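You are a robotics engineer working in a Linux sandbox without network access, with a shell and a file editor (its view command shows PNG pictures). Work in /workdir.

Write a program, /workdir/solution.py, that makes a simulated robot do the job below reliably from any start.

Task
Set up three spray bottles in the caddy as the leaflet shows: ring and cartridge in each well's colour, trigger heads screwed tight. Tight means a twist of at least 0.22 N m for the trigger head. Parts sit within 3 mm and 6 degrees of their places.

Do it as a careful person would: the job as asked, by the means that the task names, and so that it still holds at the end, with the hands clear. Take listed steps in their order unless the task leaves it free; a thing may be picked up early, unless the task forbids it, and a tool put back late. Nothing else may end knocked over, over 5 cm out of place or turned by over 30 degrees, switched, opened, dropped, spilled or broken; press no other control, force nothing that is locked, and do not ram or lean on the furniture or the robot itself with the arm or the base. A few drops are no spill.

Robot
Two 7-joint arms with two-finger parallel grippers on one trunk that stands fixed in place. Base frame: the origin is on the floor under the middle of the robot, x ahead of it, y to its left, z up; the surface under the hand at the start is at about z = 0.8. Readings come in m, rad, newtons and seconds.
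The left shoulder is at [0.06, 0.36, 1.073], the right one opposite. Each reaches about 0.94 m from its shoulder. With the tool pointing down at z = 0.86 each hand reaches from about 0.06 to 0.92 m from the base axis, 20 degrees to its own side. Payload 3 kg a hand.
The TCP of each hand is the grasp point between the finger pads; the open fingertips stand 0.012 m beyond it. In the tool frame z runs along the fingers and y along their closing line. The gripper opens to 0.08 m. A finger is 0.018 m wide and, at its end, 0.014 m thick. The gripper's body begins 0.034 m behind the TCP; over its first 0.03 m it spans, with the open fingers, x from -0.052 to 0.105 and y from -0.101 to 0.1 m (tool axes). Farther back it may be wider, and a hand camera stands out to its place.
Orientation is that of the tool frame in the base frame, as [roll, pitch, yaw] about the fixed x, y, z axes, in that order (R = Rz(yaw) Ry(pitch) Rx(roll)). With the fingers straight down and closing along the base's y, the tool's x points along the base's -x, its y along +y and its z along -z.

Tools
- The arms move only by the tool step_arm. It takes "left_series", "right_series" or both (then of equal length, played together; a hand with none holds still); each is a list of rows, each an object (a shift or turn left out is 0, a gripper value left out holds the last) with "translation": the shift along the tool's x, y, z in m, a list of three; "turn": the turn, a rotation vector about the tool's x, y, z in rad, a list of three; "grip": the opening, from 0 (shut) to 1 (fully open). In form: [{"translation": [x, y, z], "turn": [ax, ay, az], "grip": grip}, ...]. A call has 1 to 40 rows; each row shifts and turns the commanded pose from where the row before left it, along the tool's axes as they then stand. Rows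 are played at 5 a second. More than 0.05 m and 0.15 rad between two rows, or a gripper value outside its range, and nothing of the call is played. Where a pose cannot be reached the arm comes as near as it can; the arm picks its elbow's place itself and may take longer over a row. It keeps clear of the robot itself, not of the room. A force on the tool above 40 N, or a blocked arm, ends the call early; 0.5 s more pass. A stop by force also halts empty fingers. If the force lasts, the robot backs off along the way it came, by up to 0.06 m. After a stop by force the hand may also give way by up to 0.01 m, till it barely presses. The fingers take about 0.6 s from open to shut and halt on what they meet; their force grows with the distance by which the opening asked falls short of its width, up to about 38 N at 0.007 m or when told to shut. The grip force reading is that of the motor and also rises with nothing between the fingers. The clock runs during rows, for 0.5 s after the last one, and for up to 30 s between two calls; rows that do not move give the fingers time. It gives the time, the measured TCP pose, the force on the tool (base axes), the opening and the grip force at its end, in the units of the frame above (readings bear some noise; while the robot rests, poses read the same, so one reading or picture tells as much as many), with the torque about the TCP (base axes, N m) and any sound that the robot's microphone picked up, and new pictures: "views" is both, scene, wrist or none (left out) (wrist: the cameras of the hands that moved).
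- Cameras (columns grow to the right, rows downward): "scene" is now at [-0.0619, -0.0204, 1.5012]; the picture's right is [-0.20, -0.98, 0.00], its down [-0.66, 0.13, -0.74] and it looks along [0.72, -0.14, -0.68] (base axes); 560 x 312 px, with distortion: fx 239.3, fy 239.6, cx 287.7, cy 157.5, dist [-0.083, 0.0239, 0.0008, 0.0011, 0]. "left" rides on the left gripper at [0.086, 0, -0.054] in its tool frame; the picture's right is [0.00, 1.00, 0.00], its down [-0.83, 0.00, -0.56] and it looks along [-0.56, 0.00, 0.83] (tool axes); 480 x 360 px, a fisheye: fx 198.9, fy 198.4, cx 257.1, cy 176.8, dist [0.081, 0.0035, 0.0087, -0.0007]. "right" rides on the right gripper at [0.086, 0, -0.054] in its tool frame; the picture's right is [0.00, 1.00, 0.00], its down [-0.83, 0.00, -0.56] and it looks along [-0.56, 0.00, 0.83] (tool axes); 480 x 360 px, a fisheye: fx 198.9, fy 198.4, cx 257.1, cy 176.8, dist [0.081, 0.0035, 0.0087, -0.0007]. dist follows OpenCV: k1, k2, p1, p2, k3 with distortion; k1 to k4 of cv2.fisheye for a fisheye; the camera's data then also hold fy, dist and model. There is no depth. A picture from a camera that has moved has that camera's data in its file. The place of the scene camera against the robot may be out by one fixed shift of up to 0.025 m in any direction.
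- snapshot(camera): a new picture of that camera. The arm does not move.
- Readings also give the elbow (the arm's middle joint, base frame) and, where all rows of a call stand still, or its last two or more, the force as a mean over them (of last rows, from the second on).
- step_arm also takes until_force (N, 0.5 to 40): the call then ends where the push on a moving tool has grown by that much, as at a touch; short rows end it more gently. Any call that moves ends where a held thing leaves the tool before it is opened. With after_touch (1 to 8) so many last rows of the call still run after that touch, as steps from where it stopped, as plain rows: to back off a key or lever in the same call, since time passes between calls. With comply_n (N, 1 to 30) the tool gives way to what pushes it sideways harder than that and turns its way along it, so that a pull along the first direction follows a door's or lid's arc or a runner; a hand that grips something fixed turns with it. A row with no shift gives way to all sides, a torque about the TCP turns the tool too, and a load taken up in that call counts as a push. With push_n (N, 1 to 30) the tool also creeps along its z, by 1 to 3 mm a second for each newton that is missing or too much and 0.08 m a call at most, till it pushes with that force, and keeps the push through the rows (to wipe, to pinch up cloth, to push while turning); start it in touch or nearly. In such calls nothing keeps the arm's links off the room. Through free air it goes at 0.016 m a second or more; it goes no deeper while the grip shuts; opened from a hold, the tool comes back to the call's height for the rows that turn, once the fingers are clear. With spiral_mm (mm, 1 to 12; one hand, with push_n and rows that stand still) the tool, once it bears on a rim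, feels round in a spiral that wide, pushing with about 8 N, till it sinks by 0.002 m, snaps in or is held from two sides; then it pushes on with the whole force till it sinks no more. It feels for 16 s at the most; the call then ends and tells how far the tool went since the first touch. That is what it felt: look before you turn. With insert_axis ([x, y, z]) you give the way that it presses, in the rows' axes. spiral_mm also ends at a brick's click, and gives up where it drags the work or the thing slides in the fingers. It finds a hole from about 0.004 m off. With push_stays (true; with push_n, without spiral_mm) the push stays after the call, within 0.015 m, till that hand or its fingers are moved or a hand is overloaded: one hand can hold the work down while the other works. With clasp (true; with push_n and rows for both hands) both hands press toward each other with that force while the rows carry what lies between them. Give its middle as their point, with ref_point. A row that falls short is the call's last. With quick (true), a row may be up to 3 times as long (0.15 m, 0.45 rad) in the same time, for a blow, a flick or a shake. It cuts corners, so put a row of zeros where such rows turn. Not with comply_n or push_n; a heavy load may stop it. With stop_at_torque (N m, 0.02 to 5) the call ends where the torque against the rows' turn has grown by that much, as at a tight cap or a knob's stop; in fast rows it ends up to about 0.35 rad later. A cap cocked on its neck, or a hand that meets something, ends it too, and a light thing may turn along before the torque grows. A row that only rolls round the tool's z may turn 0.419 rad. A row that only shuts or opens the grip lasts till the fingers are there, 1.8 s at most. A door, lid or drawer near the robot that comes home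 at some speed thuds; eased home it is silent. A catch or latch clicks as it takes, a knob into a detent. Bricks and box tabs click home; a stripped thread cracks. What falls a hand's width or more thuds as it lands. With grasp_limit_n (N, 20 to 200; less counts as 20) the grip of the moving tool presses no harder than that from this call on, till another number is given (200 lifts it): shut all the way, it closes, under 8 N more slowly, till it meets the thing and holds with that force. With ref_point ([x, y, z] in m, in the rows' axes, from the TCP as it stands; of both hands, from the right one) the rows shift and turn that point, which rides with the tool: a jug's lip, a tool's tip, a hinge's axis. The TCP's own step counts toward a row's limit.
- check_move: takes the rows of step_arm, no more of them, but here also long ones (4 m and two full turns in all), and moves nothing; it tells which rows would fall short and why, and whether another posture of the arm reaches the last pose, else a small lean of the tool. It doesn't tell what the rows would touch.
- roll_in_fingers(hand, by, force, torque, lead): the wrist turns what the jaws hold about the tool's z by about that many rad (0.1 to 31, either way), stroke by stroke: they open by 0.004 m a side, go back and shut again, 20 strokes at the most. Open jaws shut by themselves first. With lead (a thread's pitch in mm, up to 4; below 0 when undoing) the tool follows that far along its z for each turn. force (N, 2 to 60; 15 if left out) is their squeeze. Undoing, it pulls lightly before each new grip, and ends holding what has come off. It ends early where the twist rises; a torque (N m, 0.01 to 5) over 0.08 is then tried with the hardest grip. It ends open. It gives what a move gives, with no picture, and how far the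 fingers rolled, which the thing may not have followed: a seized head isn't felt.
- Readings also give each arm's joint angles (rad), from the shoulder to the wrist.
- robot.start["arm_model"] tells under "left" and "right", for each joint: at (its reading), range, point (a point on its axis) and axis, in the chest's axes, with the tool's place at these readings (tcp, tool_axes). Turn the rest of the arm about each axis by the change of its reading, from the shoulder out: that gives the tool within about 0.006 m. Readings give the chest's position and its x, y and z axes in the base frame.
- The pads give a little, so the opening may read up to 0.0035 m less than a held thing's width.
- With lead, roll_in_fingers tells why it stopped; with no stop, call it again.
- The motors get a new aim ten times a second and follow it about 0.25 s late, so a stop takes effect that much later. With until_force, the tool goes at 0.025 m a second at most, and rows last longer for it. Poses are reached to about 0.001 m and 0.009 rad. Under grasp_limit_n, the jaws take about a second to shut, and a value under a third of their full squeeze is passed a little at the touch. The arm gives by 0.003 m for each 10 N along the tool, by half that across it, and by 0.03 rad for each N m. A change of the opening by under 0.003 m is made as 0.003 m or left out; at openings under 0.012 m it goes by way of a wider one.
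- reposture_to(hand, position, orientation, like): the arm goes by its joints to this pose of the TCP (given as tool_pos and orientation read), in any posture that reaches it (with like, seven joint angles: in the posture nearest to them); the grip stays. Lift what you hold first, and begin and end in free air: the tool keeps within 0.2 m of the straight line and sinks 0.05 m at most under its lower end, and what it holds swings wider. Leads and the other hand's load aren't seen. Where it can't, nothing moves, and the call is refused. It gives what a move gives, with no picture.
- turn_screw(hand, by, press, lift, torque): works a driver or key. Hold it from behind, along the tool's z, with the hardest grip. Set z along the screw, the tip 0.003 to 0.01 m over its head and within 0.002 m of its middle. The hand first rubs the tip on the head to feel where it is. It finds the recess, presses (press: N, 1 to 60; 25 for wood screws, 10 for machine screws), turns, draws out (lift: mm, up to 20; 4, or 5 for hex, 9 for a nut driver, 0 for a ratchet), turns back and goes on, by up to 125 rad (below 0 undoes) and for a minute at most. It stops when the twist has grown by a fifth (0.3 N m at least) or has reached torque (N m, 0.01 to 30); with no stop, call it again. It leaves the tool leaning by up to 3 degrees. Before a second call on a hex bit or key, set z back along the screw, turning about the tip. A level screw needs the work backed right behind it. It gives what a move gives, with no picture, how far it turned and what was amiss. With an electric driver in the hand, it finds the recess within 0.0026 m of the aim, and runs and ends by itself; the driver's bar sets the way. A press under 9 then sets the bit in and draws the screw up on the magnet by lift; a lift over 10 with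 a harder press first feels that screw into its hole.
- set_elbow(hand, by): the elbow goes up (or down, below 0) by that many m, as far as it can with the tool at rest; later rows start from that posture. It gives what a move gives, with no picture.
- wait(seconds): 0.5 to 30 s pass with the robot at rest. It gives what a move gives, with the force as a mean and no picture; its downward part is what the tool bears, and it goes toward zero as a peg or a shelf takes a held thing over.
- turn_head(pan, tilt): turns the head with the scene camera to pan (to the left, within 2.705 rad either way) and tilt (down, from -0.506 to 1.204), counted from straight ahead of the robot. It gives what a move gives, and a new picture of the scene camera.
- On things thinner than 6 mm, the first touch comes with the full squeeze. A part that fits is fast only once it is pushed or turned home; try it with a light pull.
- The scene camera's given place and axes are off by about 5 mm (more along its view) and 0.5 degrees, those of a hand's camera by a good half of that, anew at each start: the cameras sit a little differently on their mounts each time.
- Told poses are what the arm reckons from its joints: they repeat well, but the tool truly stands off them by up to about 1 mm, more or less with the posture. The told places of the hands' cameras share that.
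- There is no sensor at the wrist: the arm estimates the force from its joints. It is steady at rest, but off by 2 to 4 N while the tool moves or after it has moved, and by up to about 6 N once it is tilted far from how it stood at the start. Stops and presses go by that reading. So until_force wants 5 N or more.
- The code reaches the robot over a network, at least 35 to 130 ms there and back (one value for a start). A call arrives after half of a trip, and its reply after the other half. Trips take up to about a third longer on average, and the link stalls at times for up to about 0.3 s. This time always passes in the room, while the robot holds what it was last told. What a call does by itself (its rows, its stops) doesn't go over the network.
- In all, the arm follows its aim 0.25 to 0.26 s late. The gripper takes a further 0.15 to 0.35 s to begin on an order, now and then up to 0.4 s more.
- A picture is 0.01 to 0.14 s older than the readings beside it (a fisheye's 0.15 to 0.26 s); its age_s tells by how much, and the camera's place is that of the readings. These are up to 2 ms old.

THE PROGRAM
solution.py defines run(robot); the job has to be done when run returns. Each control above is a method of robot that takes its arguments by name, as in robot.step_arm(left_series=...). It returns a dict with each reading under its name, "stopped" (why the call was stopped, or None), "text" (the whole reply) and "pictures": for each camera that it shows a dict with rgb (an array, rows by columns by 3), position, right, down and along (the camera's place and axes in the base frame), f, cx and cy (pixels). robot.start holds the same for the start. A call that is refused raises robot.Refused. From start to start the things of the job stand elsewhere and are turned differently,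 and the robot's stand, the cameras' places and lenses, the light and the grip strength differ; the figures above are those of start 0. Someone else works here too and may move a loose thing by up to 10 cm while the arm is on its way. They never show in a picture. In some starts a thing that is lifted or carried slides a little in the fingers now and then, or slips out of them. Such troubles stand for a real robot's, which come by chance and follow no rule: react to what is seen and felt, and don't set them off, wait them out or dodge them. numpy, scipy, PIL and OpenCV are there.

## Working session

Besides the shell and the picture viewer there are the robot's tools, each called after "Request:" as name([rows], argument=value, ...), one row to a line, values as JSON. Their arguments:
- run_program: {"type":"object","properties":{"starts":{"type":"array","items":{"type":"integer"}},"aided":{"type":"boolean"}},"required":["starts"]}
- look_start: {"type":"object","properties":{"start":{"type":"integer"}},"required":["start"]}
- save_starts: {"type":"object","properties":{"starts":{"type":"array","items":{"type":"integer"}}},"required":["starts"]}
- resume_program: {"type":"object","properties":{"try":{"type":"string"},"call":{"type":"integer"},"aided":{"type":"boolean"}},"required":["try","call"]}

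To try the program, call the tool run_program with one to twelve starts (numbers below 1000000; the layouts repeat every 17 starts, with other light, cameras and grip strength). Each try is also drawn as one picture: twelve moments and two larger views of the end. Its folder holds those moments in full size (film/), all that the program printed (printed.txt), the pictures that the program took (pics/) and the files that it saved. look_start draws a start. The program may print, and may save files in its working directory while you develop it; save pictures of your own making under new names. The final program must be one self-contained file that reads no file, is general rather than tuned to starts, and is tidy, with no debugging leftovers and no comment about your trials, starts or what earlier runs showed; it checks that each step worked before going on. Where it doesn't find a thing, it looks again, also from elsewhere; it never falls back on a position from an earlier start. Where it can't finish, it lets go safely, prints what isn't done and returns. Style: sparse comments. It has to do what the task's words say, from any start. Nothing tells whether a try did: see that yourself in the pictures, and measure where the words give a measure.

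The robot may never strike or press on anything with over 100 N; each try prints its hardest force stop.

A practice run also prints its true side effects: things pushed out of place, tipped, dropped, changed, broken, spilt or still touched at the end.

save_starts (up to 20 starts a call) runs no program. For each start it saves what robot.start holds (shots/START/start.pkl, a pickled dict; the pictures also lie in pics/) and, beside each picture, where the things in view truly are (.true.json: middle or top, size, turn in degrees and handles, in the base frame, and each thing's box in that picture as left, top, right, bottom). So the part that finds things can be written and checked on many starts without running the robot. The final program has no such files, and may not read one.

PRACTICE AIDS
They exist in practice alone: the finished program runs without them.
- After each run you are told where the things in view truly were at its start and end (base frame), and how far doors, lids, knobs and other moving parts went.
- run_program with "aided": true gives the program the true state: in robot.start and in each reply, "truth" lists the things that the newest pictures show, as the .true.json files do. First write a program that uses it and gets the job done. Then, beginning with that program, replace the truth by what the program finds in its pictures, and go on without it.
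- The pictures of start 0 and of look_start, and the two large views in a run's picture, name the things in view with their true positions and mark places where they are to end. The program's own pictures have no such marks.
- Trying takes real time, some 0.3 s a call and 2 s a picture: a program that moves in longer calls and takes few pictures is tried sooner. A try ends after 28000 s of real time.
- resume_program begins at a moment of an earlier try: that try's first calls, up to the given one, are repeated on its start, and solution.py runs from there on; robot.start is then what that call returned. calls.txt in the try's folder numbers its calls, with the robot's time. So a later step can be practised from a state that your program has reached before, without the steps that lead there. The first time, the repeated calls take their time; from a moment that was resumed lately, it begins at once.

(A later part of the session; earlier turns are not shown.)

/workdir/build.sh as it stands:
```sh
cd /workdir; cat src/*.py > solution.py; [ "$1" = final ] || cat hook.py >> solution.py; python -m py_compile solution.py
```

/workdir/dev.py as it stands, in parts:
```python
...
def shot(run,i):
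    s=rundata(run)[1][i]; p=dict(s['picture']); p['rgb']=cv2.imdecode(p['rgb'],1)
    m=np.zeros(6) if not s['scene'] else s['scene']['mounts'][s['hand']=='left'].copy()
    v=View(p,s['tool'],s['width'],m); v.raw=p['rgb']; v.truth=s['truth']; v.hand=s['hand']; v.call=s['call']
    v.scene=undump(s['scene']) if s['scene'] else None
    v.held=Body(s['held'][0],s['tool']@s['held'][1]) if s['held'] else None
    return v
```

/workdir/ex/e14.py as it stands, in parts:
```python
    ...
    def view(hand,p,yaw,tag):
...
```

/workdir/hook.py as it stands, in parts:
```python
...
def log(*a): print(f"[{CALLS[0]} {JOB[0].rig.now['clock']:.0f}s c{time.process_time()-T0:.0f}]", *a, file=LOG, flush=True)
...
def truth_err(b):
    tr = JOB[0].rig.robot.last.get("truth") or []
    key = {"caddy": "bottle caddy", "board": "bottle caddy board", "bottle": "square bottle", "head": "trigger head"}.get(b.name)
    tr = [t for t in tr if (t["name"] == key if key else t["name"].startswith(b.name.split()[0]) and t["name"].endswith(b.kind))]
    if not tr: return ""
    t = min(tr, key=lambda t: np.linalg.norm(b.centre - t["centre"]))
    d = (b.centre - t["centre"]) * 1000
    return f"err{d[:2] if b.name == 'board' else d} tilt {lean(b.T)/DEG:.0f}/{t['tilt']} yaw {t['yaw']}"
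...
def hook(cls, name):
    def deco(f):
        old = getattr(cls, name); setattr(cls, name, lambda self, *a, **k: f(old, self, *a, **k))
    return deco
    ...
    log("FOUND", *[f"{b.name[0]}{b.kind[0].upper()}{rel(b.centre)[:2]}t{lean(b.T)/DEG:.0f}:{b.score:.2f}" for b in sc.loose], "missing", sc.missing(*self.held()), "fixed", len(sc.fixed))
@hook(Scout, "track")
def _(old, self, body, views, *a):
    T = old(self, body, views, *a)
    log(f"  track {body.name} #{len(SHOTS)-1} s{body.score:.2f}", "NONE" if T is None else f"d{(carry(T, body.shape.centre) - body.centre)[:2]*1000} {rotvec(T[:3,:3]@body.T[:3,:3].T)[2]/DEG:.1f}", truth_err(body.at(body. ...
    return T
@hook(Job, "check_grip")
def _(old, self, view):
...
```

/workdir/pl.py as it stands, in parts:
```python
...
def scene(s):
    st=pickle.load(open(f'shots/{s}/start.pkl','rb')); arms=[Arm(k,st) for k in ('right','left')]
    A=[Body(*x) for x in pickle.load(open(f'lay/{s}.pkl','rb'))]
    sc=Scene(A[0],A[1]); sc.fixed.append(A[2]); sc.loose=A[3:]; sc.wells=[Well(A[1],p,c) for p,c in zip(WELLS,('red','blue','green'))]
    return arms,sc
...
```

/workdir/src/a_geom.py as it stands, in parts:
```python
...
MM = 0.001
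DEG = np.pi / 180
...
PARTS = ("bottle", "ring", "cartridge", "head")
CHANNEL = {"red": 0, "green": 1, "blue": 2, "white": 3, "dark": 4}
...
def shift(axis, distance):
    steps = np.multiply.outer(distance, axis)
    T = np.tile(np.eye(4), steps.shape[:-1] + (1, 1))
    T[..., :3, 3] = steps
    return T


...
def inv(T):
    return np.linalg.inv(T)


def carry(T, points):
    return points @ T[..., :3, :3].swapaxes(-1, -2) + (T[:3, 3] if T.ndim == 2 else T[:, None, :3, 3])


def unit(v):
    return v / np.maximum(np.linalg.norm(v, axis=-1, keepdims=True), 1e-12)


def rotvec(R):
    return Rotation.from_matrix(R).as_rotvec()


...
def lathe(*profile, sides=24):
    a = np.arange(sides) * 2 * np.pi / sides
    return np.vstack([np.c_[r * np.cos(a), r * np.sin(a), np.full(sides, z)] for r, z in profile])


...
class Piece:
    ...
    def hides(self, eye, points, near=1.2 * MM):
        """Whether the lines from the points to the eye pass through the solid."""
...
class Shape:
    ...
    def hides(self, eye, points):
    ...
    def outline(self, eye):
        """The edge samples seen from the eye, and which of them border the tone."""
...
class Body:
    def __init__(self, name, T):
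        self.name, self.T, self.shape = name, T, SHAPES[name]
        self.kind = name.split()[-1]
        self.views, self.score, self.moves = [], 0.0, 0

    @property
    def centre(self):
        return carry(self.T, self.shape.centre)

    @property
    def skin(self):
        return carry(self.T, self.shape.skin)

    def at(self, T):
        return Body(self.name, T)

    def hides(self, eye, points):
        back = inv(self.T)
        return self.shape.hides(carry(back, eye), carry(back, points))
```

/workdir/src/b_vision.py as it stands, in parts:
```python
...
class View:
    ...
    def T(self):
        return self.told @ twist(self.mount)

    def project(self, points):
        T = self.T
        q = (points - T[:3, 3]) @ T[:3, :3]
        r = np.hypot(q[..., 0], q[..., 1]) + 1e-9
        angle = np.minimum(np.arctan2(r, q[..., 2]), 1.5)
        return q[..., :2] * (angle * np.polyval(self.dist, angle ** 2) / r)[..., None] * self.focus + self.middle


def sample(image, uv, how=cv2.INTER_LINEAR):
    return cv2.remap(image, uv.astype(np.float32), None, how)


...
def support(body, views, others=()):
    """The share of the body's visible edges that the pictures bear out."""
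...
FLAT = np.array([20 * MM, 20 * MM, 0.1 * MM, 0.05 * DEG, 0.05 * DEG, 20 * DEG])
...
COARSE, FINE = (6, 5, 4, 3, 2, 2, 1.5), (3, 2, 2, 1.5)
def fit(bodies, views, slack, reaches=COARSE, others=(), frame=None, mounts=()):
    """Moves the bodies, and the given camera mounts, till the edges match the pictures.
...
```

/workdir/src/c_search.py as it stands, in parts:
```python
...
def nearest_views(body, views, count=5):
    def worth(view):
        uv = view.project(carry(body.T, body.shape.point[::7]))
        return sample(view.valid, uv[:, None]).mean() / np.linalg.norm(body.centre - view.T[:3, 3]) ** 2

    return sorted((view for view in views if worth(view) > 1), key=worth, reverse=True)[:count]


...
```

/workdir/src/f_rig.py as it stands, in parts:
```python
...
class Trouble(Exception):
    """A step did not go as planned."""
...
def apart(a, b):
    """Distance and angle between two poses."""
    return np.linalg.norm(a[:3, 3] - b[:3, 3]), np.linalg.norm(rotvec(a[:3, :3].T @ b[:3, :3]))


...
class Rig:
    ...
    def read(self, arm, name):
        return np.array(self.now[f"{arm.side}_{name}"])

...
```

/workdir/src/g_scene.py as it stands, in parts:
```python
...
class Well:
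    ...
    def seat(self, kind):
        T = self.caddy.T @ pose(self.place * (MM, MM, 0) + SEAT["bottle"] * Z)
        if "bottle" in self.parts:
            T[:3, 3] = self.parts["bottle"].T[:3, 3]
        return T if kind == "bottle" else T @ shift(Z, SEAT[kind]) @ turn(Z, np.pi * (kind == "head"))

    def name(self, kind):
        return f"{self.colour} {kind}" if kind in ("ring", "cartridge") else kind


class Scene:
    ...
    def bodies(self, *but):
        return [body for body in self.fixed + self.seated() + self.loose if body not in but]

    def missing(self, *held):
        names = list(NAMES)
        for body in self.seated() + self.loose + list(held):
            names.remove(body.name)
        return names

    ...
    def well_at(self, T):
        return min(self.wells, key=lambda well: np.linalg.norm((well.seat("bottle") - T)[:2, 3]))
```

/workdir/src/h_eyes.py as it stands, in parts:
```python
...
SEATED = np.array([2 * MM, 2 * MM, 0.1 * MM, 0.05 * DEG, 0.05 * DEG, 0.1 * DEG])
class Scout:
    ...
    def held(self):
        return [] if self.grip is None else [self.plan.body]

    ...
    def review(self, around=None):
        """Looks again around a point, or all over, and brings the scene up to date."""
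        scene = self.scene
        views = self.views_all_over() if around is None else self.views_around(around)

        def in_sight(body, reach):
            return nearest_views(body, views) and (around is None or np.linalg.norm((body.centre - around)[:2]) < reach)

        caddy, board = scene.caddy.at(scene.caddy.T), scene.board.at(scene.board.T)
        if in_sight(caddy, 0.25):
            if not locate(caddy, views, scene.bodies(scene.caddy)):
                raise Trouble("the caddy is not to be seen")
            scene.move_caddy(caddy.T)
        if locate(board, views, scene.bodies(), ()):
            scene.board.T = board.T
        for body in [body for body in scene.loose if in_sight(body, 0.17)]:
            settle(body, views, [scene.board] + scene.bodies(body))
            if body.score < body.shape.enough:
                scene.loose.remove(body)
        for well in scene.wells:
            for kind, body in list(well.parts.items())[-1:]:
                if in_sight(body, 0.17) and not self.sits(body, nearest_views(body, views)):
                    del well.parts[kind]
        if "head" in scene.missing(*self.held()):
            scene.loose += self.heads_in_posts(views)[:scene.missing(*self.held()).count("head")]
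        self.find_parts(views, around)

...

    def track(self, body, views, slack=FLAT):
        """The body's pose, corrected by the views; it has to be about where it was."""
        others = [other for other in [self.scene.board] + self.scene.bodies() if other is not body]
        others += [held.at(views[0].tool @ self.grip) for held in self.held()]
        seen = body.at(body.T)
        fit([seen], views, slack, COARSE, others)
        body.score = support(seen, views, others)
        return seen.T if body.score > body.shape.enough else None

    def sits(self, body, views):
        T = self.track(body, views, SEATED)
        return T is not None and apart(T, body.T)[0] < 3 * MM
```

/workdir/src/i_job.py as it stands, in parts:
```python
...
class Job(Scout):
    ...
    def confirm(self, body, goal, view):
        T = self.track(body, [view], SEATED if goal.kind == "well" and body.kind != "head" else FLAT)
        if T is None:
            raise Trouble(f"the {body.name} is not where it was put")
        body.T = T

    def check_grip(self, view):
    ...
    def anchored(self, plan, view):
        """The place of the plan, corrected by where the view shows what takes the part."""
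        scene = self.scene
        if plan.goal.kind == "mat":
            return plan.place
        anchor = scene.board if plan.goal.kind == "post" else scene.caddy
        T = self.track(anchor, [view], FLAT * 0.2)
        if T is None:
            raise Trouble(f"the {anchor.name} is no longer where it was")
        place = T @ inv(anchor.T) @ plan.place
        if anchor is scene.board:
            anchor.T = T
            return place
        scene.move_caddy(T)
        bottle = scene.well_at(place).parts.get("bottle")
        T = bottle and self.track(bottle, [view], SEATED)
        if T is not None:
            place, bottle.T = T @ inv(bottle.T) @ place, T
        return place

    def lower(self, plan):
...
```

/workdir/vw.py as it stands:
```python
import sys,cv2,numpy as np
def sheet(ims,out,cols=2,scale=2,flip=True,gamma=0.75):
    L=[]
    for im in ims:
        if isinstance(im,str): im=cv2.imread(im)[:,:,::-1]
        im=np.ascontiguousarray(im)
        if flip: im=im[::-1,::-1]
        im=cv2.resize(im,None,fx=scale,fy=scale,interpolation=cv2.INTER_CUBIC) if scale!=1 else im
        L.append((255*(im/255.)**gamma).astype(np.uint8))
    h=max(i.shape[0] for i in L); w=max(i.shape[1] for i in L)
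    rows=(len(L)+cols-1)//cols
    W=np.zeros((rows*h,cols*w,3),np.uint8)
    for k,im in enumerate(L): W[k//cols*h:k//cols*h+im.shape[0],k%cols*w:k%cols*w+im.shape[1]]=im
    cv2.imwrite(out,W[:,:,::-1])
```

View /workdir/v/a.png

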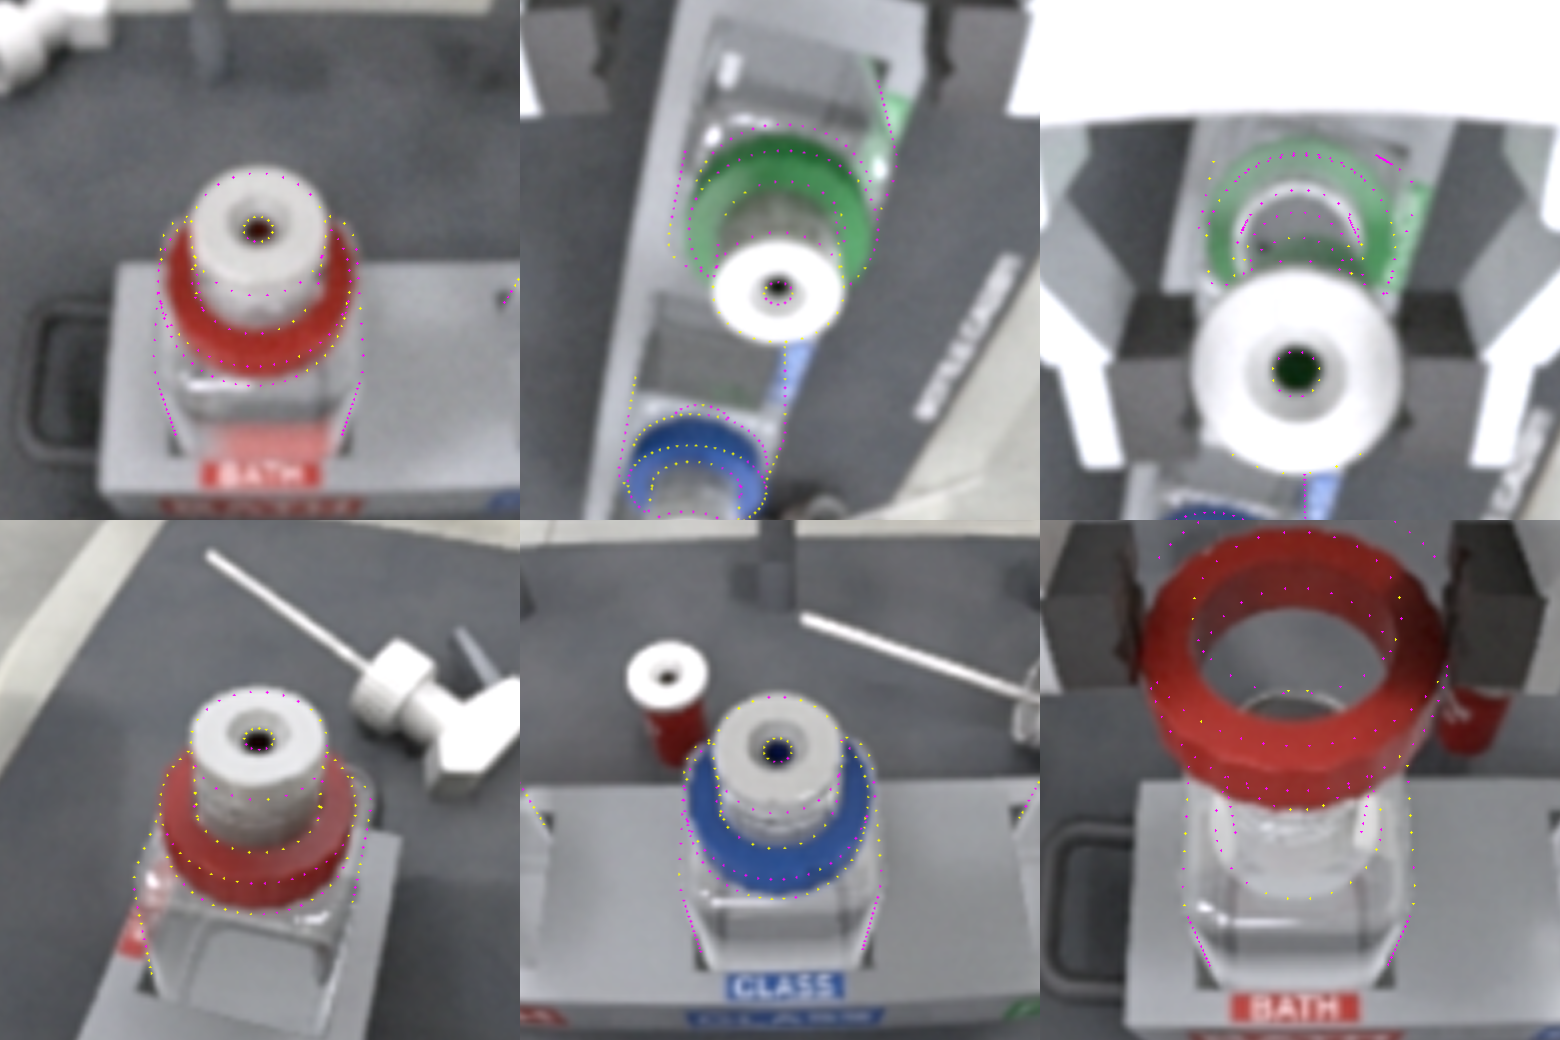

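```bash
cd /workdir && cat > t15.py <<'EOF'
from dev import *
def light(view, T, *rings): return sample(view.tones[..., 3], view.project(carry(T, MM * lathe(*rings)))[:, None])
def tr_has(v,name,p):
    return any(t['name'].startswith(name.split()[0]) and t['name'].endswith(name.split()[-1]) and np.linalg.norm(np.array(t['centre'])-p)<0.008 for t in v.truth or [])
for run in ('021_start10','021_start16'):
    res={}
    for i in range(12,64):
        v=shot(run,i); sc=v.scene
        for w in sc.wells:
            if 'bottle' not in w.parts: continue
            c=Body(w.name('cartridge'),w.seat('cartridge')); r=Body(w.name('ring'),w.seat('ring'))
            top=carry(c.T,np.array([0,0,.048])); d=top-v.T[:3,3]
            if sample(v.valid,v.project(carry(c.T,MM*lathe((14,48))))[:,None]).min()<1 or v.held: continue
            ang=np.degrees(np.arccos(-unit(d)[2]))
            ratio=light(v,c.T,(0,47),(1.5,47),(3,47)).min()/np.percentile(light(v,c.T,(9.5,48.8)),20)
            seen,rim=r.shape.outline(carry(inv(r.T),v.T[:3,3]))
            pts=carry(r.T,MM*lathe((19.5,10))); pts=pts[~w.parts['bottle'].hides(v.T[:3,3],pts)]
            tone=np.median(sample(v.tones[...,CHANNEL[w.colour]].copy(),v.project(pts)[:,None]))
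            res.setdefault(('cart',tr_has(v,c.name,c.centre)),[]).append((round(float(ratio),2),int(ang),int(np.linalg.norm(d)*100)))
            res.setdefault(('ring',tr_has(v,r.name,r.centre)),[]).append(round(float(tone),2))
    for k in sorted(res): print(run,k,sorted(res[k]))
EOF
python t15.py
```

```text
021_start10 ('cart', False) [(0.75, 68, 30), (0.82, 50, 14), (0.83, 36, 14), (0.83, 58, 21), (0.84, 37, 13), (0.85, 56, 25), (0.91, 63, 20), (0.92, 60, 21), (0.93, 18, 15), (0.96, 39, 13), (0.97, 42, 19), (0.98, 42, 12), (1.01, 42, 12), (1.09, 43, 12), (1.33, 7, 11)]
021_start10 ('cart', True) [(0.01, 18, 15), (0.01, 18, 15), (0.01, 28, 16), (0.02, 30, 16), (0.02, 30, 16), (0.03, 31, 17), (0.03, 34, 22), (0.04, 30, 16), (0.05, 38, 16), (0.06, 35, 17), (0.06, 37, 18), (0.07, 44, 20), (0.1, 40, 19), (0.12, 29, 21), (0.12, 42, 19), (0.13, 41, 19), (0.14, 42, 19), (0.14, 44, 20), (0.15, 41, 24), (0.16, 46, 20), (0.18, 38, 23), (0.2, 13, 14), (0.21, 38, 23), (0.22, 40, 19), (0.24, 37, 23), (0.26, 42, 27), (0.3, 43, 25), (0.33, 42, 35), (0.35, 49, 28), (0.4, 50, 22), (0.41, 43, 25), (0.47, 49, 28), (0.52, 56, 24), (0.59, 54, 35), (0.6, 51, 42), (0.6, 57, 26), (0.62, 58, 28), (0.64, 52, 30), (0.67, 57, 26), (0.68, 57, 43), (0.75, 59, 36), (0.85, 66, 32), (0.86, 48, 21), (0.88, 62, 50), (1.02, 58, 49), (1.02, 65, 44), (1.05, 47, 21), (1.07, 66, 35), (1.09, 66, 36), (1.11, 61, 43), (1.21, 62, 30), (1.37, 57, 26), (1.37, 58, 27), (1.4, 58, 27)]
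021_start10 ('ring', False) [0.0, 0.0, 0.0, 0.0, 0.0, 0.0, 0.0, 0.0]
021_start10 ('ring', True) [0.46, 0.49, 0.54, 0.54, 0.66, 0.66, 0.67, 0.67, 0.68, 0.7, 0.7, 0.7, 0.71, 0.75, 0.76, 0.79, 0.79, 0.8, 0.81, 0.81, 0.84, 0.85, 0.85, 0.85, 0.85, 0.85, 0.86, 0.88, 0.88, 0.89, 0.9, 0.9, 0.9, 0.9, 0.93, 0.93, 0.94, 0.94, 0.94, 0.95, 0.96, 0.98, 0.98, 0.99, 1.0, 1.0, 1.0, 1.0, 1.0, 1.0, 1.0, 1.0, 1.0, 1.0, 1.0, 1.0, 1.0, 1.0, 1.0, 1.0, 1.0]
021_start16 ('cart', False) [(0.82, 41, 19), (0.85, 36, 14), (0.85, 64, 20), (0.85, 67, 30), (0.91, 55, 26), (0.91, 57, 22), (0.95, 20, 14), (0.95, 36, 14), (0.95, 42, 19), (0.97, 58, 21), (1.0, 46, 12), (1.0, 55, 24), (1.04, 38, 17), (1.07, 42, 13), (1.08, 43, 12), (1.3, 6, 11), (1.45, 88, 27)]
021_start16 ('cart', True) [(0.01, 26, 16), (0.01, 30, 17), (0.01, 31, 17), (0.01, 40, 19), (0.01, 40, 19), (0.01, 41, 19), (0.01, 42, 16), (0.02, 30, 17), (0.02, 34, 18), (0.02, 34, 21), (0.02, 42, 18), (0.02, 42, 19), (0.03, 36, 18), (0.03, 46, 21), (0.04, 29, 21), (0.04, 41, 19), (0.05, 18, 15), (0.05, 37, 23), (0.05, 37, 23), (0.06, 47, 21), (0.07, 15, 15), (0.07, 36, 23), (0.07, 47, 22), (0.08, 13, 12), (0.08, 42, 25), (0.09, 42, 25), (0.1, 42, 24), (0.11, 49, 28), (0.15, 42, 26), (0.22, 55, 26), (0.23, 48, 28), (0.24, 10, 15), (0.25, 43, 35), (0.31, 55, 26), (0.34, 57, 28), (0.35, 58, 28), (0.42, 52, 41), (0.45, 58, 26), (0.46, 53, 29), (0.49, 58, 36), (0.53, 54, 34), (0.55, 60, 30), (0.57, 57, 42), (0.66, 58, 36), (0.7, 58, 49), (0.77, 63, 50), (0.87, 62, 43), (0.96, 65, 36), (0.96, 67, 35), (1.05, 66, 37), (1.06, 65, 44), (1.29, 70, 45)]
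021_start16 ('ring', False) [0.0, 0.0, 0.0, 0.0, 0.0, 0.0, 0.0]
021_start16 ('ring', True) [0.39, 0.41, 0.53, 0.54, 0.57, 0.61, 0.67, 0.69, 0.69, 0.74, 0.75, 0.78, 0.78, 0.79, 0.79, 0.79, 0.8, 0.81, 0.81, 0.82, 0.82, 0.83, 0.84, 0.84, 0.84, 0.85, 0.85, 0.86, 0.86, 0.86, 0.87, 0.87, 0.87, 0.87, 0.87, 0.88, 0.89, 0.9, 0.91, 0.91, 0.91, 0.91, 0.92, 0.93, 1.0, 1.0, 1.0, 1.0, 1.0, 1.0, 1.0, 1.0, 1.0, 1.0, 1.0, 1.0, 1.0, 1.0, 1.0, 1.0, 1.0, 1.0]
```

```bash
cd /workdir && python - <<'EOF'
import re
def sub(f, a, b):
    s=open(f).read(); assert s.count(a)==1, (f, a, s.count(a)); open(f,'w').write(s.replace(a,b))
sub('src/h_eyes.py', '''        for well in scene.wells:
            for kind, body in list(well.parts.items())[-1:]:
                if in_sight(body, 0.17) and not self.sits(body, nearest_views(body, views)):
                    del well.parts[kind]
''', '''        for well in scene.wells:
            if in_sight(Body("bottle", well.seat("bottle")), 0.17):
                self.check_well(well, views)
''')
sub('src/h_eyes.py', '''    def sits(self, body, views):
        T = self.track(body, views, SEATED)
        return T is not None and apart(T, body.T)[0] < 3 * MM
''', '''    def sits(self, body, views):
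        """Whether the views show the part on its seat."""
        def tones(view, tone, *profile):
            uv = view.project(carry(body.T, MM * lathe(*profile)))[:, None]
            return sample(view.tones[..., :4], uv)[:, 0, CHANNEL[tone]] * sample(view.valid, uv)[:, 0]

        if body.kind == "ring":
            return any(np.median(tones(view, body.name.split()[0], (19.5, 10))) > 0.2 for view in views)
        if body.kind == "cartridge":  # a dark hole in a light flange
            return any(tones(view, "white", (0, 47), (1.5, 47), (3, 47)).min()
                       < 0.55 * np.percentile(tones(view, "white", (9.5, 48.8)), 20) for view in views)
        T = self.track(body, views, SEATED if body.kind == "bottle" else FLAT) if views else None
        return T is not None and apart(T, body.T)[0] < 3 * MM

    def check_well(self, well, views):
        """Takes the well's top part off the record if it is not there, and puts a missing one on it that is."""
        if well.top and not self.sits(well.top, nearest_views(well.top, views)):
            del well.parts[well.top.kind]
        kind = next((kind for kind in PARTS[:3] if kind not in well.parts), None)
        if kind and well.name(kind) in self.scene.missing(*self.held()):
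            body = Body(well.name(kind), well.seat(kind))
            if self.sits(body, nearest_views(body, views)):
                well.parts[kind] = body
''')
sub('src/g_scene.py', '''    def name(self, kind):
''', '''    @property
    def top(self):
        return list(self.parts.values())[-1] if self.parts else None

    def name(self, kind):
''')
sub('src/i_job.py', '''        T = self.track(body, [view], SEATED if goal.kind == "well" and body.kind != "head" else FLAT)
        if T is None:
            raise Trouble(f"the {body.name} is not where it was put")
        body.T = T
''', '''        T = self.track(body, [view], SEATED if goal.kind == "well" and body.kind != "head" else FLAT)
        body.T = body.T if T is None else T
        if not self.sits(body, [view]) if goal.kind == "well" else T is None:
            raise Trouble(f"the {body.name} is not where it was put")
''')
sub('src/i_job.py', '''        bottle = scene.well_at(place).parts.get("bottle")
        T = bottle and self.track(bottle, [view], SEATED)
        if T is not None:
            place, bottle.T = T @ inv(bottle.T) @ place, T
        return place
''', '''        well = scene.well_at(place)
        if not well.top:
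            return place
        seen = self.sighted(well.top, [view], SEATED)
        if seen.score > 0.35:
            change = shift((seen.centre - well.top.centre) * (1, 1, 0), 1)
            place = change @ place
            for part in well.parts.values():
                part.T = change @ part.T
        return place
''')
sub('src/h_eyes.py', '''    def track(self, body, views, slack=FLAT):
        """The body's pose, corrected by the views; it has to be about where it was."""
        others = [other for other in [self.scene.board] + self.scene.bodies() if other is not body]
        others += [held.at(views[0].tool @ self.grip) for held in self.held()]
        seen = body.at(body.T)
        fit([seen], views, slack, COARSE, others)
        body.score = support(seen, views, others)
        return seen.T if body.score > body.shape.enough else None
''', '''    def sighted(self, body, views, slack):
        """A copy of the body, fitted to the views from where it was."""
        others = [other for other in [self.scene.board] + self.scene.bodies() if other is not body]
        others += [held.at(views[0].tool @ self.grip) for held in self.held()]
        seen = body.at(body.T)
        fit([seen], views, slack, COARSE, others)
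        seen.score = support(seen, views, others)
        return seen

    def track(self, body, views, slack=FLAT):
        """The body's corrected pose, or None if the views do not show it."""
        seen = self.sighted(body, views, slack)
        return seen.T if seen.score > body.shape.enough else None
''')
sub('hook.py', '''@hook(Scout, "track")
def _(old, self, body, views, *a):
    T = old(self, body, views, *a)
    log(f"  track {body.name} #{len(SHOTS)-1} s{body.score:.2f}", "NONE" if T is None else f"d{(carry(T, body.shape.centre) - body.centre)[:2]*1000} {rotvec(T[:3,:3]@body.T[:3,:3].T)[2]/DEG:.1f}", truth_err(body.at(body.T if T is None else T)))
    return T
''', '''@hook(Scout, "sighted")
def _(old, self, body, views, *a):
    s = old(self, body, views, *a)
    log(f"  track {body.name} #{len(SHOTS)-1} s{s.score:.2f}", f"d{(s.centre - body.centre)[:2]*1000} {rotvec(s.T[:3,:3]@body.T[:3,:3].T)[2]/DEG:.1f}", truth_err(s))
    return s
PATIENCE = 5
''')
EOF
sh build.sh && timeout 500 python mock.py 10 | tail -5
```

```text
== 10 calls 65 short 0.0 14s (11)  ine 42, in <module>|    try: j.run()|         ~~~~~^^|  File "/workdir/src/i_job.py", line 27, in run|    self.deliver()|    ~~~~~~~~~~~~^^|  File "/workdir/src/i_job.py", line 194, in deliver|    self.lower(plan)|    ~~~~~~~~~~^^^^^^|  File "/workdir/src/i_job.py", line 260, in lower|    plan.place = self.anchored(plan, view)|                 ~~~~~~~~~~~~~^^^^^^^^^^^^|  File "/workdir/src/i_job.py", line 246, in anchored|    seen = self.sighted(well.top, [view], SEATED)|  File "/workdir/src/h_eyes.py", line 164, in sighted|    others += [held.at(views[0].tool @ self.grip) for held in self.held()]|                       ^^^^^^^^^^^^^|AttributeError: 'NoneType' object has no attribute 'tool'
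```

```bash
cd /workdir && cat mock.py
```

```text
from pl import *
import warnings,traceback
class Mock:
    class Refused(Exception): pass
    def __init__(s,start):
        s.start=start; s.now={k:v for k,v in start.items() if k not in('pictures',)}; s.A={k:Arm(k,start) for k in('left','right')}; s.n=0; s.short=0
    def set(s,h,q):
        T=s.A[h].forward(q[None])[0][0]; s.now[h+'_joint angles']=q; s.now[h+'_tool_pos']=T[:3,3]; s.now[h+'_orientation']=Rotation.from_matrix(T[:3,:3]).as_euler('xyz')
    def out(s,stop=None): s.n+=1; return dict(s.now,stopped=stop)
    def reposture_to(s,hand,position,orientation,like): s.set(hand,np.array(like)); return s.out()
    def wait(s,seconds): return s.out()
    def step_arm(s,**k):
        h='left' if 'left_series' in k else 'right'; a=s.A[h]; q=np.array(s.now[h+'_joint angles']); T=a.forward(q[None])[0][0]
        for i,r in enumerate(k[h+'_series']):
            t,w=np.array(r.get('translation',[0,0,0.])),np.array(r.get('turn',[0,0,0.]))
            assert np.linalg.norm(t)<=.05 and np.linalg.norm(w)<=(.419 if not w[:2].any() and not t.any() else .15),r
            T=T@twist(np.r_[t,w])
            if 'grip' in r: assert 0<=r['grip']<=1; s.now[h+'_gripper_width']=r['grip']*.08 or s.job.plan.width-.0015
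            if t.any(): q,e=a.inverse(T[None],q[None],5,0); q=q[0]; s.short=max(s.short,e[0])
            else: q=q+np.eye(7)[6]*w[2]
        s.set(h,q); return s.out('torque' if 'stop_at_torque' in k and abs(k[h+'_series'][0]['turn'][2])<.06 else None)
class J(Job):
    def survey(self):
        for arm in self.arms: self.park(arm)
        self.scene=self.given; self.scene.zones=[]; self.views_all_over()
    def track(self,body,*a): return body.T
    def check_grip(self,v): pass
    def tighten(self,arm): return True
    def review(self,around=None): self.views_all_over() if around is None else self.views_around(around)
    def choose(self):
        t=time.time(); p=super().choose(); self.tc+=time.time()-t; T,P=p.pick@p.hold,p.place@p.shut
        rel=lambda x:'(%d,%d)'%tuple((x-self.scene.board.T[:3,3])[:2]*1000)
        if p.goal.kind!='well' or p.cost>12: self.o+=f' {p.body.name[0]}{p.body.kind[0].upper()}{rel(p.body.centre)}>{p.goal.kind}{rel(p.place[:3,3]) if p.goal.kind=="mat" else ""}{p.arm.side[0]}{"R%d"%(p.width*1000) if p.rough else ""} c{p.cost:.0f};'
        return p
Rig.look=lambda self,arm:None
warnings.simplefilter('ignore')
if __name__=='__main__':
  for s in map(int,sys.argv[1:]):
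    arms,sc=scene(s); r=Mock(pickle.load(open(f'shots/{s}/start.pkl','rb'))); j=r.job=J(r); j.given=sc; j.o=''; j.tc=0; t=time.time()
    import io,contextlib; f=io.StringIO()
    with contextlib.redirect_stdout(f):
        try: j.run()
        except Exception: print(traceback.format_exc()[-700:])
    L=f.getvalue().strip().split('\n'); L=list(dict.fromkeys(L))
    print(f'== {s} calls {r.n} short {r.short*1000:.1f} {time.time()-t:.0f}s ({j.tc:.0f})',j.o,'|'.join(L).replace('All three bottles are set up.','OK'),flush=True)
```

```bash
cd /workdir && python - <<'EOF'
s=open('mock.py').read()
s=s.replace("    def track(self,body,*a): return body.T\n","    def sighted(self,body,*a):\n        b=body.at(body.T); b.score=1; return b\n    def sits(self,*a): return True\n")
open('mock.py','w').write(s)
EOF
timeout 500 python mock.py 16 | tail -5
```

```text
== 16 calls 261 short 0.0 73s (59)  hH(-26,256)>postr c10; hH(62,-85)>mat(-91,371)rR59 c12; hH(-91,294)>postr c4; hH(0,-241)>mat(99,-188)r c15; hH(49,-247)>postr c4; OK
```

Request:
run_program(starts=[10,16,5,8], aided=true)

```text
start 10: the program ran to its end; ended at 606 s after 319 calls; force stops 0; side effects: none; picture: runs/022_start10/film.png
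truly, at the start (base frame, m): square bottle middle [0.521, 0.127, 0.87], turned -12.0 degrees; red code ring middle [0.639, -0.444, 0.818], turned -171.0 degrees; red refill cartridge middle [0.519, -0.535, 0.836], turned 51.0 degrees; square bottle middle [0.63, 0.197, 0.87], turned 165.0 degrees; blue code ring middle [0.814, -0.491, 0.818], turned -126.0 degrees; blue refill cartridge middle [0.738, -0.294, 0.836], turned -16.0 degrees; square bottle middle [0.767, -0.104, 0.87], turned -45.0 degrees; green code ring middle [0.684, -0.56, 0.818], turned 104.0 degrees; green refill cartridge middle [0.741, -0.602, 0.812], turned -5.0 degrees; trigger head middle [0.528, -0.066, 0.836], turned 59.0 degrees; trigger head middle [0.777, 0.058, 0.833], turned 0.0 degrees; trigger head middle [0.771, -0.396, 0.836], turned 170.0 degrees; bottle caddy middle [0.635, -0.18, 0.833], turned -90.0 degrees; bottle caddy leaflet middle [0.658, 0.472, 0.933], turned -96.0 degrees; bottle caddy board middle [0.67, -0.18, 0.863], turned -90.0 degrees
truly, at the end (base frame, m): square bottle middle [0.636, -0.28, 0.874], turned 0.0 degrees; red code ring middle [0.635, -0.081, 0.908], turned -117.0 degrees; red refill cartridge middle [0.636, -0.081, 0.911], turned 25.0 degrees; square bottle middle [0.635, -0.081, 0.874], turned 0.0 degrees; blue code ring middle [0.635, -0.18, 0.908], turned -134.0 degrees; blue refill cartridge middle [0.636, -0.18, 0.911], turned -143.0 degrees; square bottle middle [0.636, -0.18, 0.874], turned 1.0 degrees; green code ring middle [0.636, -0.28, 0.908], turned -169.0 degrees; green refill cartridge middle [0.636, -0.28, 0.911], turned 114.0 degrees; trigger head middle [0.528, -0.067, 0.836], turned 59.0 degrees; trigger head middle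 [0.777, 0.057, 0.833], turned 0.0 degrees; trigger head middle [0.819, -0.241, 0.836], turned 165.0 degrees
truly, parts that move: blue trigger turns from 0 (shut) to 30 (open) degrees: -0 at the start, -0 to -0 on the way, -0 at the end; top drawer slides from 0 (shut) to 475 (open) mm: 0 at the start, 0 to 0 on the way, 0 at the end; right double base unit door turns from 0 (shut) to 108 (open) degrees: 0 at the start, 0 to 0 on the way, 0 at the end; kitchen cleaner trigger turns from 0 (shut) to 20 (open) degrees: -0 at the start, -0 to -0 on the way, -0 at the end
Trying again: the blue cartridge is no longer where it was.
Trying again: the blue cartridge is no longer where it was.
Trying again: the blue cartridge is no longer where it was.
Trying again: the blue cartridge is no longer where it was.
Trying again: the head slipped out of the fingers.
While finishing: the head slipped out of the fingers.
Not done: head of the red well, head of the blue well, head of the green well.

start 16: the program ran to its end; ended at 795 s after 392 calls; force stops 0; side effects: none; picture: runs/022_start16/film.png
truly, at the start (base frame, m): square bottle middle [0.495, 0.008, 0.87], turned 96.0 degrees; red code ring middle [0.451, -0.38, 0.815], turned -73.0 degrees; red refill cartridge middle [0.66, -0.091, 0.836], turned -175.0 degrees; square bottle middle [0.714, 0.146, 0.87], turned 108.0 degrees; blue code ring middle [0.753, -0.506, 0.818], turned 120.0 degrees; blue refill cartridge middle [0.465, -0.273, 0.836], turned 122.0 degrees; square bottle middle [0.491, 0.176, 0.87], turned 7.0 degrees; green code ring middle [0.734, -0.413, 0.818], turned 163.0 degrees; green refill cartridge middle [0.482, -0.216, 0.836], turned -149.0 degrees;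 trigger head middle [0.683, -0.216, 0.836], turned -110.0 degrees; trigger head middle [0.591, 0.125, 0.836], turned -28.0 degrees; trigger head middle [0.62, -0.371, 0.836], turned 166.0 degrees; bottle caddy middle [0.585, -0.13, 0.833], turned -90.0 degrees; bottle caddy board middle [0.62, -0.13, 0.863], turned -90.0 degrees; bottle caddy leaflet middle [0.604, 0.539, 0.933], turned -93.0 degrees; measuring jug middle [0.925, 0.25, 0.872], turned 110.0 degrees
truly, at the end (base frame, m): square bottle middle [0.585, -0.23, 0.874], turned 89.0 degrees; red code ring middle [0.586, -0.03, 0.908], turned -38.0 degrees; red refill cartridge middle [0.586, -0.03, 0.911], turned 101.0 degrees; square bottle middle [0.586, -0.03, 0.874], turned 90.0 degrees; blue code ring middle [0.585, -0.13, 0.908], turned 176.0 degrees; blue refill cartridge middle [0.586, -0.13, 0.911], turned 70.0 degrees; square bottle middle [0.586, -0.13, 0.874], turned 0.0 degrees; green code ring middle [0.586, -0.23, 0.908], turned -111.0 degrees; green refill cartridge middle [0.585, -0.23, 0.911], turned -178.0 degrees; trigger head middle [0.683, -0.214, 0.836], turned -110.0 degrees; trigger head middle [0.703, -0.449, 0.836], turned -145.0 degrees; trigger head middle [0.621, -0.37, 0.836], turned 166.0 degrees
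truly, parts that move: blue trigger turns from 0 (shut) to 30 (open) degrees: -0 at the start, -0 to -0 on the way, -0 at the end; left double base unit door turns from 0 (shut) to 108 (open) degrees: 0 at the start, 0 to 0 on the way, 0 at the end; top drawer slides from 0 (shut) to 475 (open) mm: 0 at the start, 0 to 0 on the way, 0 at the end; kitchen cleaner trigger turns from 0 (shut) to 20 (open) degrees: -0 at the start, -0 to -0 on the way, -0 at the end; right double base unit door turns from 0 (shut) to 108 (open) degrees: 0 at the start, 0 to 0 on the way, 0 at the end
Trying again: the head does not go into its place.
Trying again: the head does not go into its place.
Trying again: the head does not go into its place.
Trying again: the head does not go into its place.
Trying again: the board is no longer where it was.
While finishing: the head is not where it was put.
Not done: head of the red well, head of the blue well, head of the green well.

start 5: the program ran to its end; ended at 773 s after 393 calls; force stops 0; side effects: caddy head1 is still touched; picture: runs/022_start5/film.png
truly, at the start (base frame, m): square bottle middle [0.681, 0.097, 0.87], turned 34.0 degrees; red code ring middle [0.773, -0.289, 0.818], turned -5.0 degrees; red refill cartridge middle [0.682, -0.619, 0.836], turned -98.0 degrees; square bottle middle [0.765, 0.043, 0.87], turned -95.0 degrees; blue code ring middle [0.504, -0.496, 0.816], turned -62.0 degrees; blue refill cartridge middle [0.66, -0.566, 0.836], turned 176.0 degrees; square bottle middle [0.541, 0.096, 0.87], turned 149.0 degrees; green code ring middle [0.52, -0.62, 0.815], turned 118.0 degrees; green refill cartridge middle [0.55, -0.243, 0.836], turned -68.0 degrees; trigger head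 middle [0.746, -0.202, 0.836], turned -141.0 degrees; trigger head middle [0.562, -0.125, 0.836], turned -136.0 degrees; trigger head middle [0.535, -0.384, 0.836], turned 66.0 degrees; bottle caddy middle [0.635, -0.23, 0.833], turned -90.0 degrees; bottle caddy leaflet middle [0.675, 0.423, 0.933], turned -94.0 degrees; bottle caddy board middle [0.67, -0.23, 0.863], turned -90.0 degrees; measuring jug middle [0.975, 0.15, 0.872], turned 110.0 degrees
truly, at the end (base frame, m): square bottle middle [0.636, -0.23, 0.874], turned 1.0 degrees; red code ring middle [0.635, -0.131, 0.908], turned 164.0 degrees; red refill cartridge middle [0.635, -0.131, 0.911], turned -117.0 degrees; square bottle middle [0.635, -0.131, 0.874], turned -90.0 degrees; blue code ring middle [0.635, -0.23, 0.908], turned -73.0 degrees; blue refill cartridge middle [0.635, -0.23, 0.911], turned 113.0 degrees; square bottle middle [0.635, -0.331, 0.874], turned -180.0 degrees; green code ring middle [0.635, -0.331, 0.908], turned -58.0 degrees; green refill cartridge middle [0.635, -0.331, 0.911], turned -72.0 degrees; trigger head middle [0.746, -0.201, 0.836], turned -140.0 degrees; trigger head middle [0.314, -0.461, 1.247], turned -150.0 degrees; trigger head middle [0.534, -0.385, 0.836], turned 66.0 degrees
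truly, parts that move: blue trigger turns from 0 (shut) to 30 (open) degrees: -0 at the start, -0 to -0 on the way, -0 at the end; top drawer slides from 0 (shut) to 475 (open) mm: 0 at the start, 0 to 0 on the way, 0 at the end; right double base unit door turns from 0 (shut) to 108 (open) degrees: 0 at the start, 0 to 0 on the way, 0 at the end; left double base unit door turns from 0 (shut) to 108 (open) degrees: 0 at the start, 0 to 0 on the way, 0 at the end; kitchen cleaner trigger turns from 0 (shut) to 20 (open) degrees: -0 at the start, -0 to -0 on the way, -0 at the end
Trying again: the head does not go into its place.
Trying again: the head does not go into its place.
Trying again: the head does not go into its place.
Trying again: the head does not go into its place.
Trying again: the head does not go into its place.
While finishing: the head does not go into its place.
Not done: head of the red well, head of the blue well, head of the green well.

start 8: the program ran to its end; ended at 449 s after 246 calls; force stops 0; side effects: caddy bottle1 on the floor; caddy bottle0 is still touched; picture: runs/022_start8/film.png
truly, at the start (base frame, m): square bottle middle [0.515, 0.236, 0.87], turned -36.0 degrees; red code ring middle [0.5, -0.18, 0.818], turned 108.0 degrees; red refill cartridge middle [0.774, -0.356, 0.836], turned 166.0 degrees; square bottle middle [0.721, 0.1, 0.87], turned -1.0 degrees; blue code ring middle [0.489, -0.291, 0.818], turned 21.0 degrees; blue refill cartridge middle [0.66, -0.548, 0.812], turned -178.0 degrees; square bottle middle [0.713, 0.202, 0.87], turned -86.0 degrees; green code ring middle [0.507, -0.489, 0.818], turned 53.0 degrees; green refill cartridge middle [0.618, -0.467, 0.836], turned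 62.0 degrees; trigger head middle [0.478, 0.027, 0.836], turned 41.0 degrees; trigger head middle [0.694, 0.025, 0.836], turned -101.0 degrees; trigger head middle [0.513, -0.056, 0.836], turned -124.0 degrees; bottle caddy leaflet middle [0.59, 0.543, 0.933], turned -90.0 degrees; bottle caddy middle [0.585, -0.13, 0.833], turned -90.0 degrees; bottle caddy board middle [0.62, -0.13, 0.863], turned -90.0 degrees; spray head middle [0.971, 0.072, 0.945], turned -97.0 degrees
truly, at the end (base frame, m): square bottle middle [0.299, -0.451, 1.212], turned -90.0 degrees; red code ring middle [0.5, -0.18, 0.818], turned 108.0 degrees; red refill cartridge middle [0.774, -0.356, 0.836], turned 166.0 degrees; square bottle middle [-0.269, -0.227, 0.025], turned -132.0 degrees; blue code ring middle [0.489, -0.291, 0.818], turned 21.0 degrees; blue refill cartridge middle [0.66, -0.548, 0.812], turned -178.0 degrees; square bottle middle [0.586, -0.03, 0.874], turned -90.0 degrees; green code ring middle [0.507, -0.489, 0.818], turned 53.0 degrees; green refill cartridge middle [0.618, -0.467, 0.836], turned 62.0 degrees; trigger head middle [0.478, 0.027, 0.836], turned 41.0 degrees; trigger head middle [0.694, 0.025, 0.836], turned -101.0 degrees; trigger head middle [0.513, -0.055, 0.836], turned -124.0 degrees
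truly, parts that move: kitchen cleaner trigger turns from 0 (shut) to 20 (open) degrees: -0 at the start, -0 to -0 on the way, -0 at the end; blue trigger turns from 0 (shut) to 30 (open) degrees: -0 at the start, -0 to -0 on the way, -0 at the end; blue nozzle turns from 0 (shut) to 90 (open) degrees: 0 at the start, 0 to 0 on the way, 0 at the end; top drawer slides from 0 (shut) to 475 (open) mm: 0 at the start, 0 to 0 on the way, 0 at the end
Trying again: the bottle does not go into its place.
Trying again: the left arm was stopped (stopped (left hand): the held thing left the tool; the commanded pose is now the measured one).
Trying again: the bottle does not go into its place.
Trying again: the bottle does not go into its place.
Trying again: the bottle does not go into its place.
While finishing: the bottle does not go into its place.
Not done: bottle of the blue well, bottle of the green well, ring of the red well, ring of the blue well, ring of the green well, cartridge of the red well, cartridge of the blue well, cartridge of the green well, head of the red well, head of the blue well, head of the green well.
```

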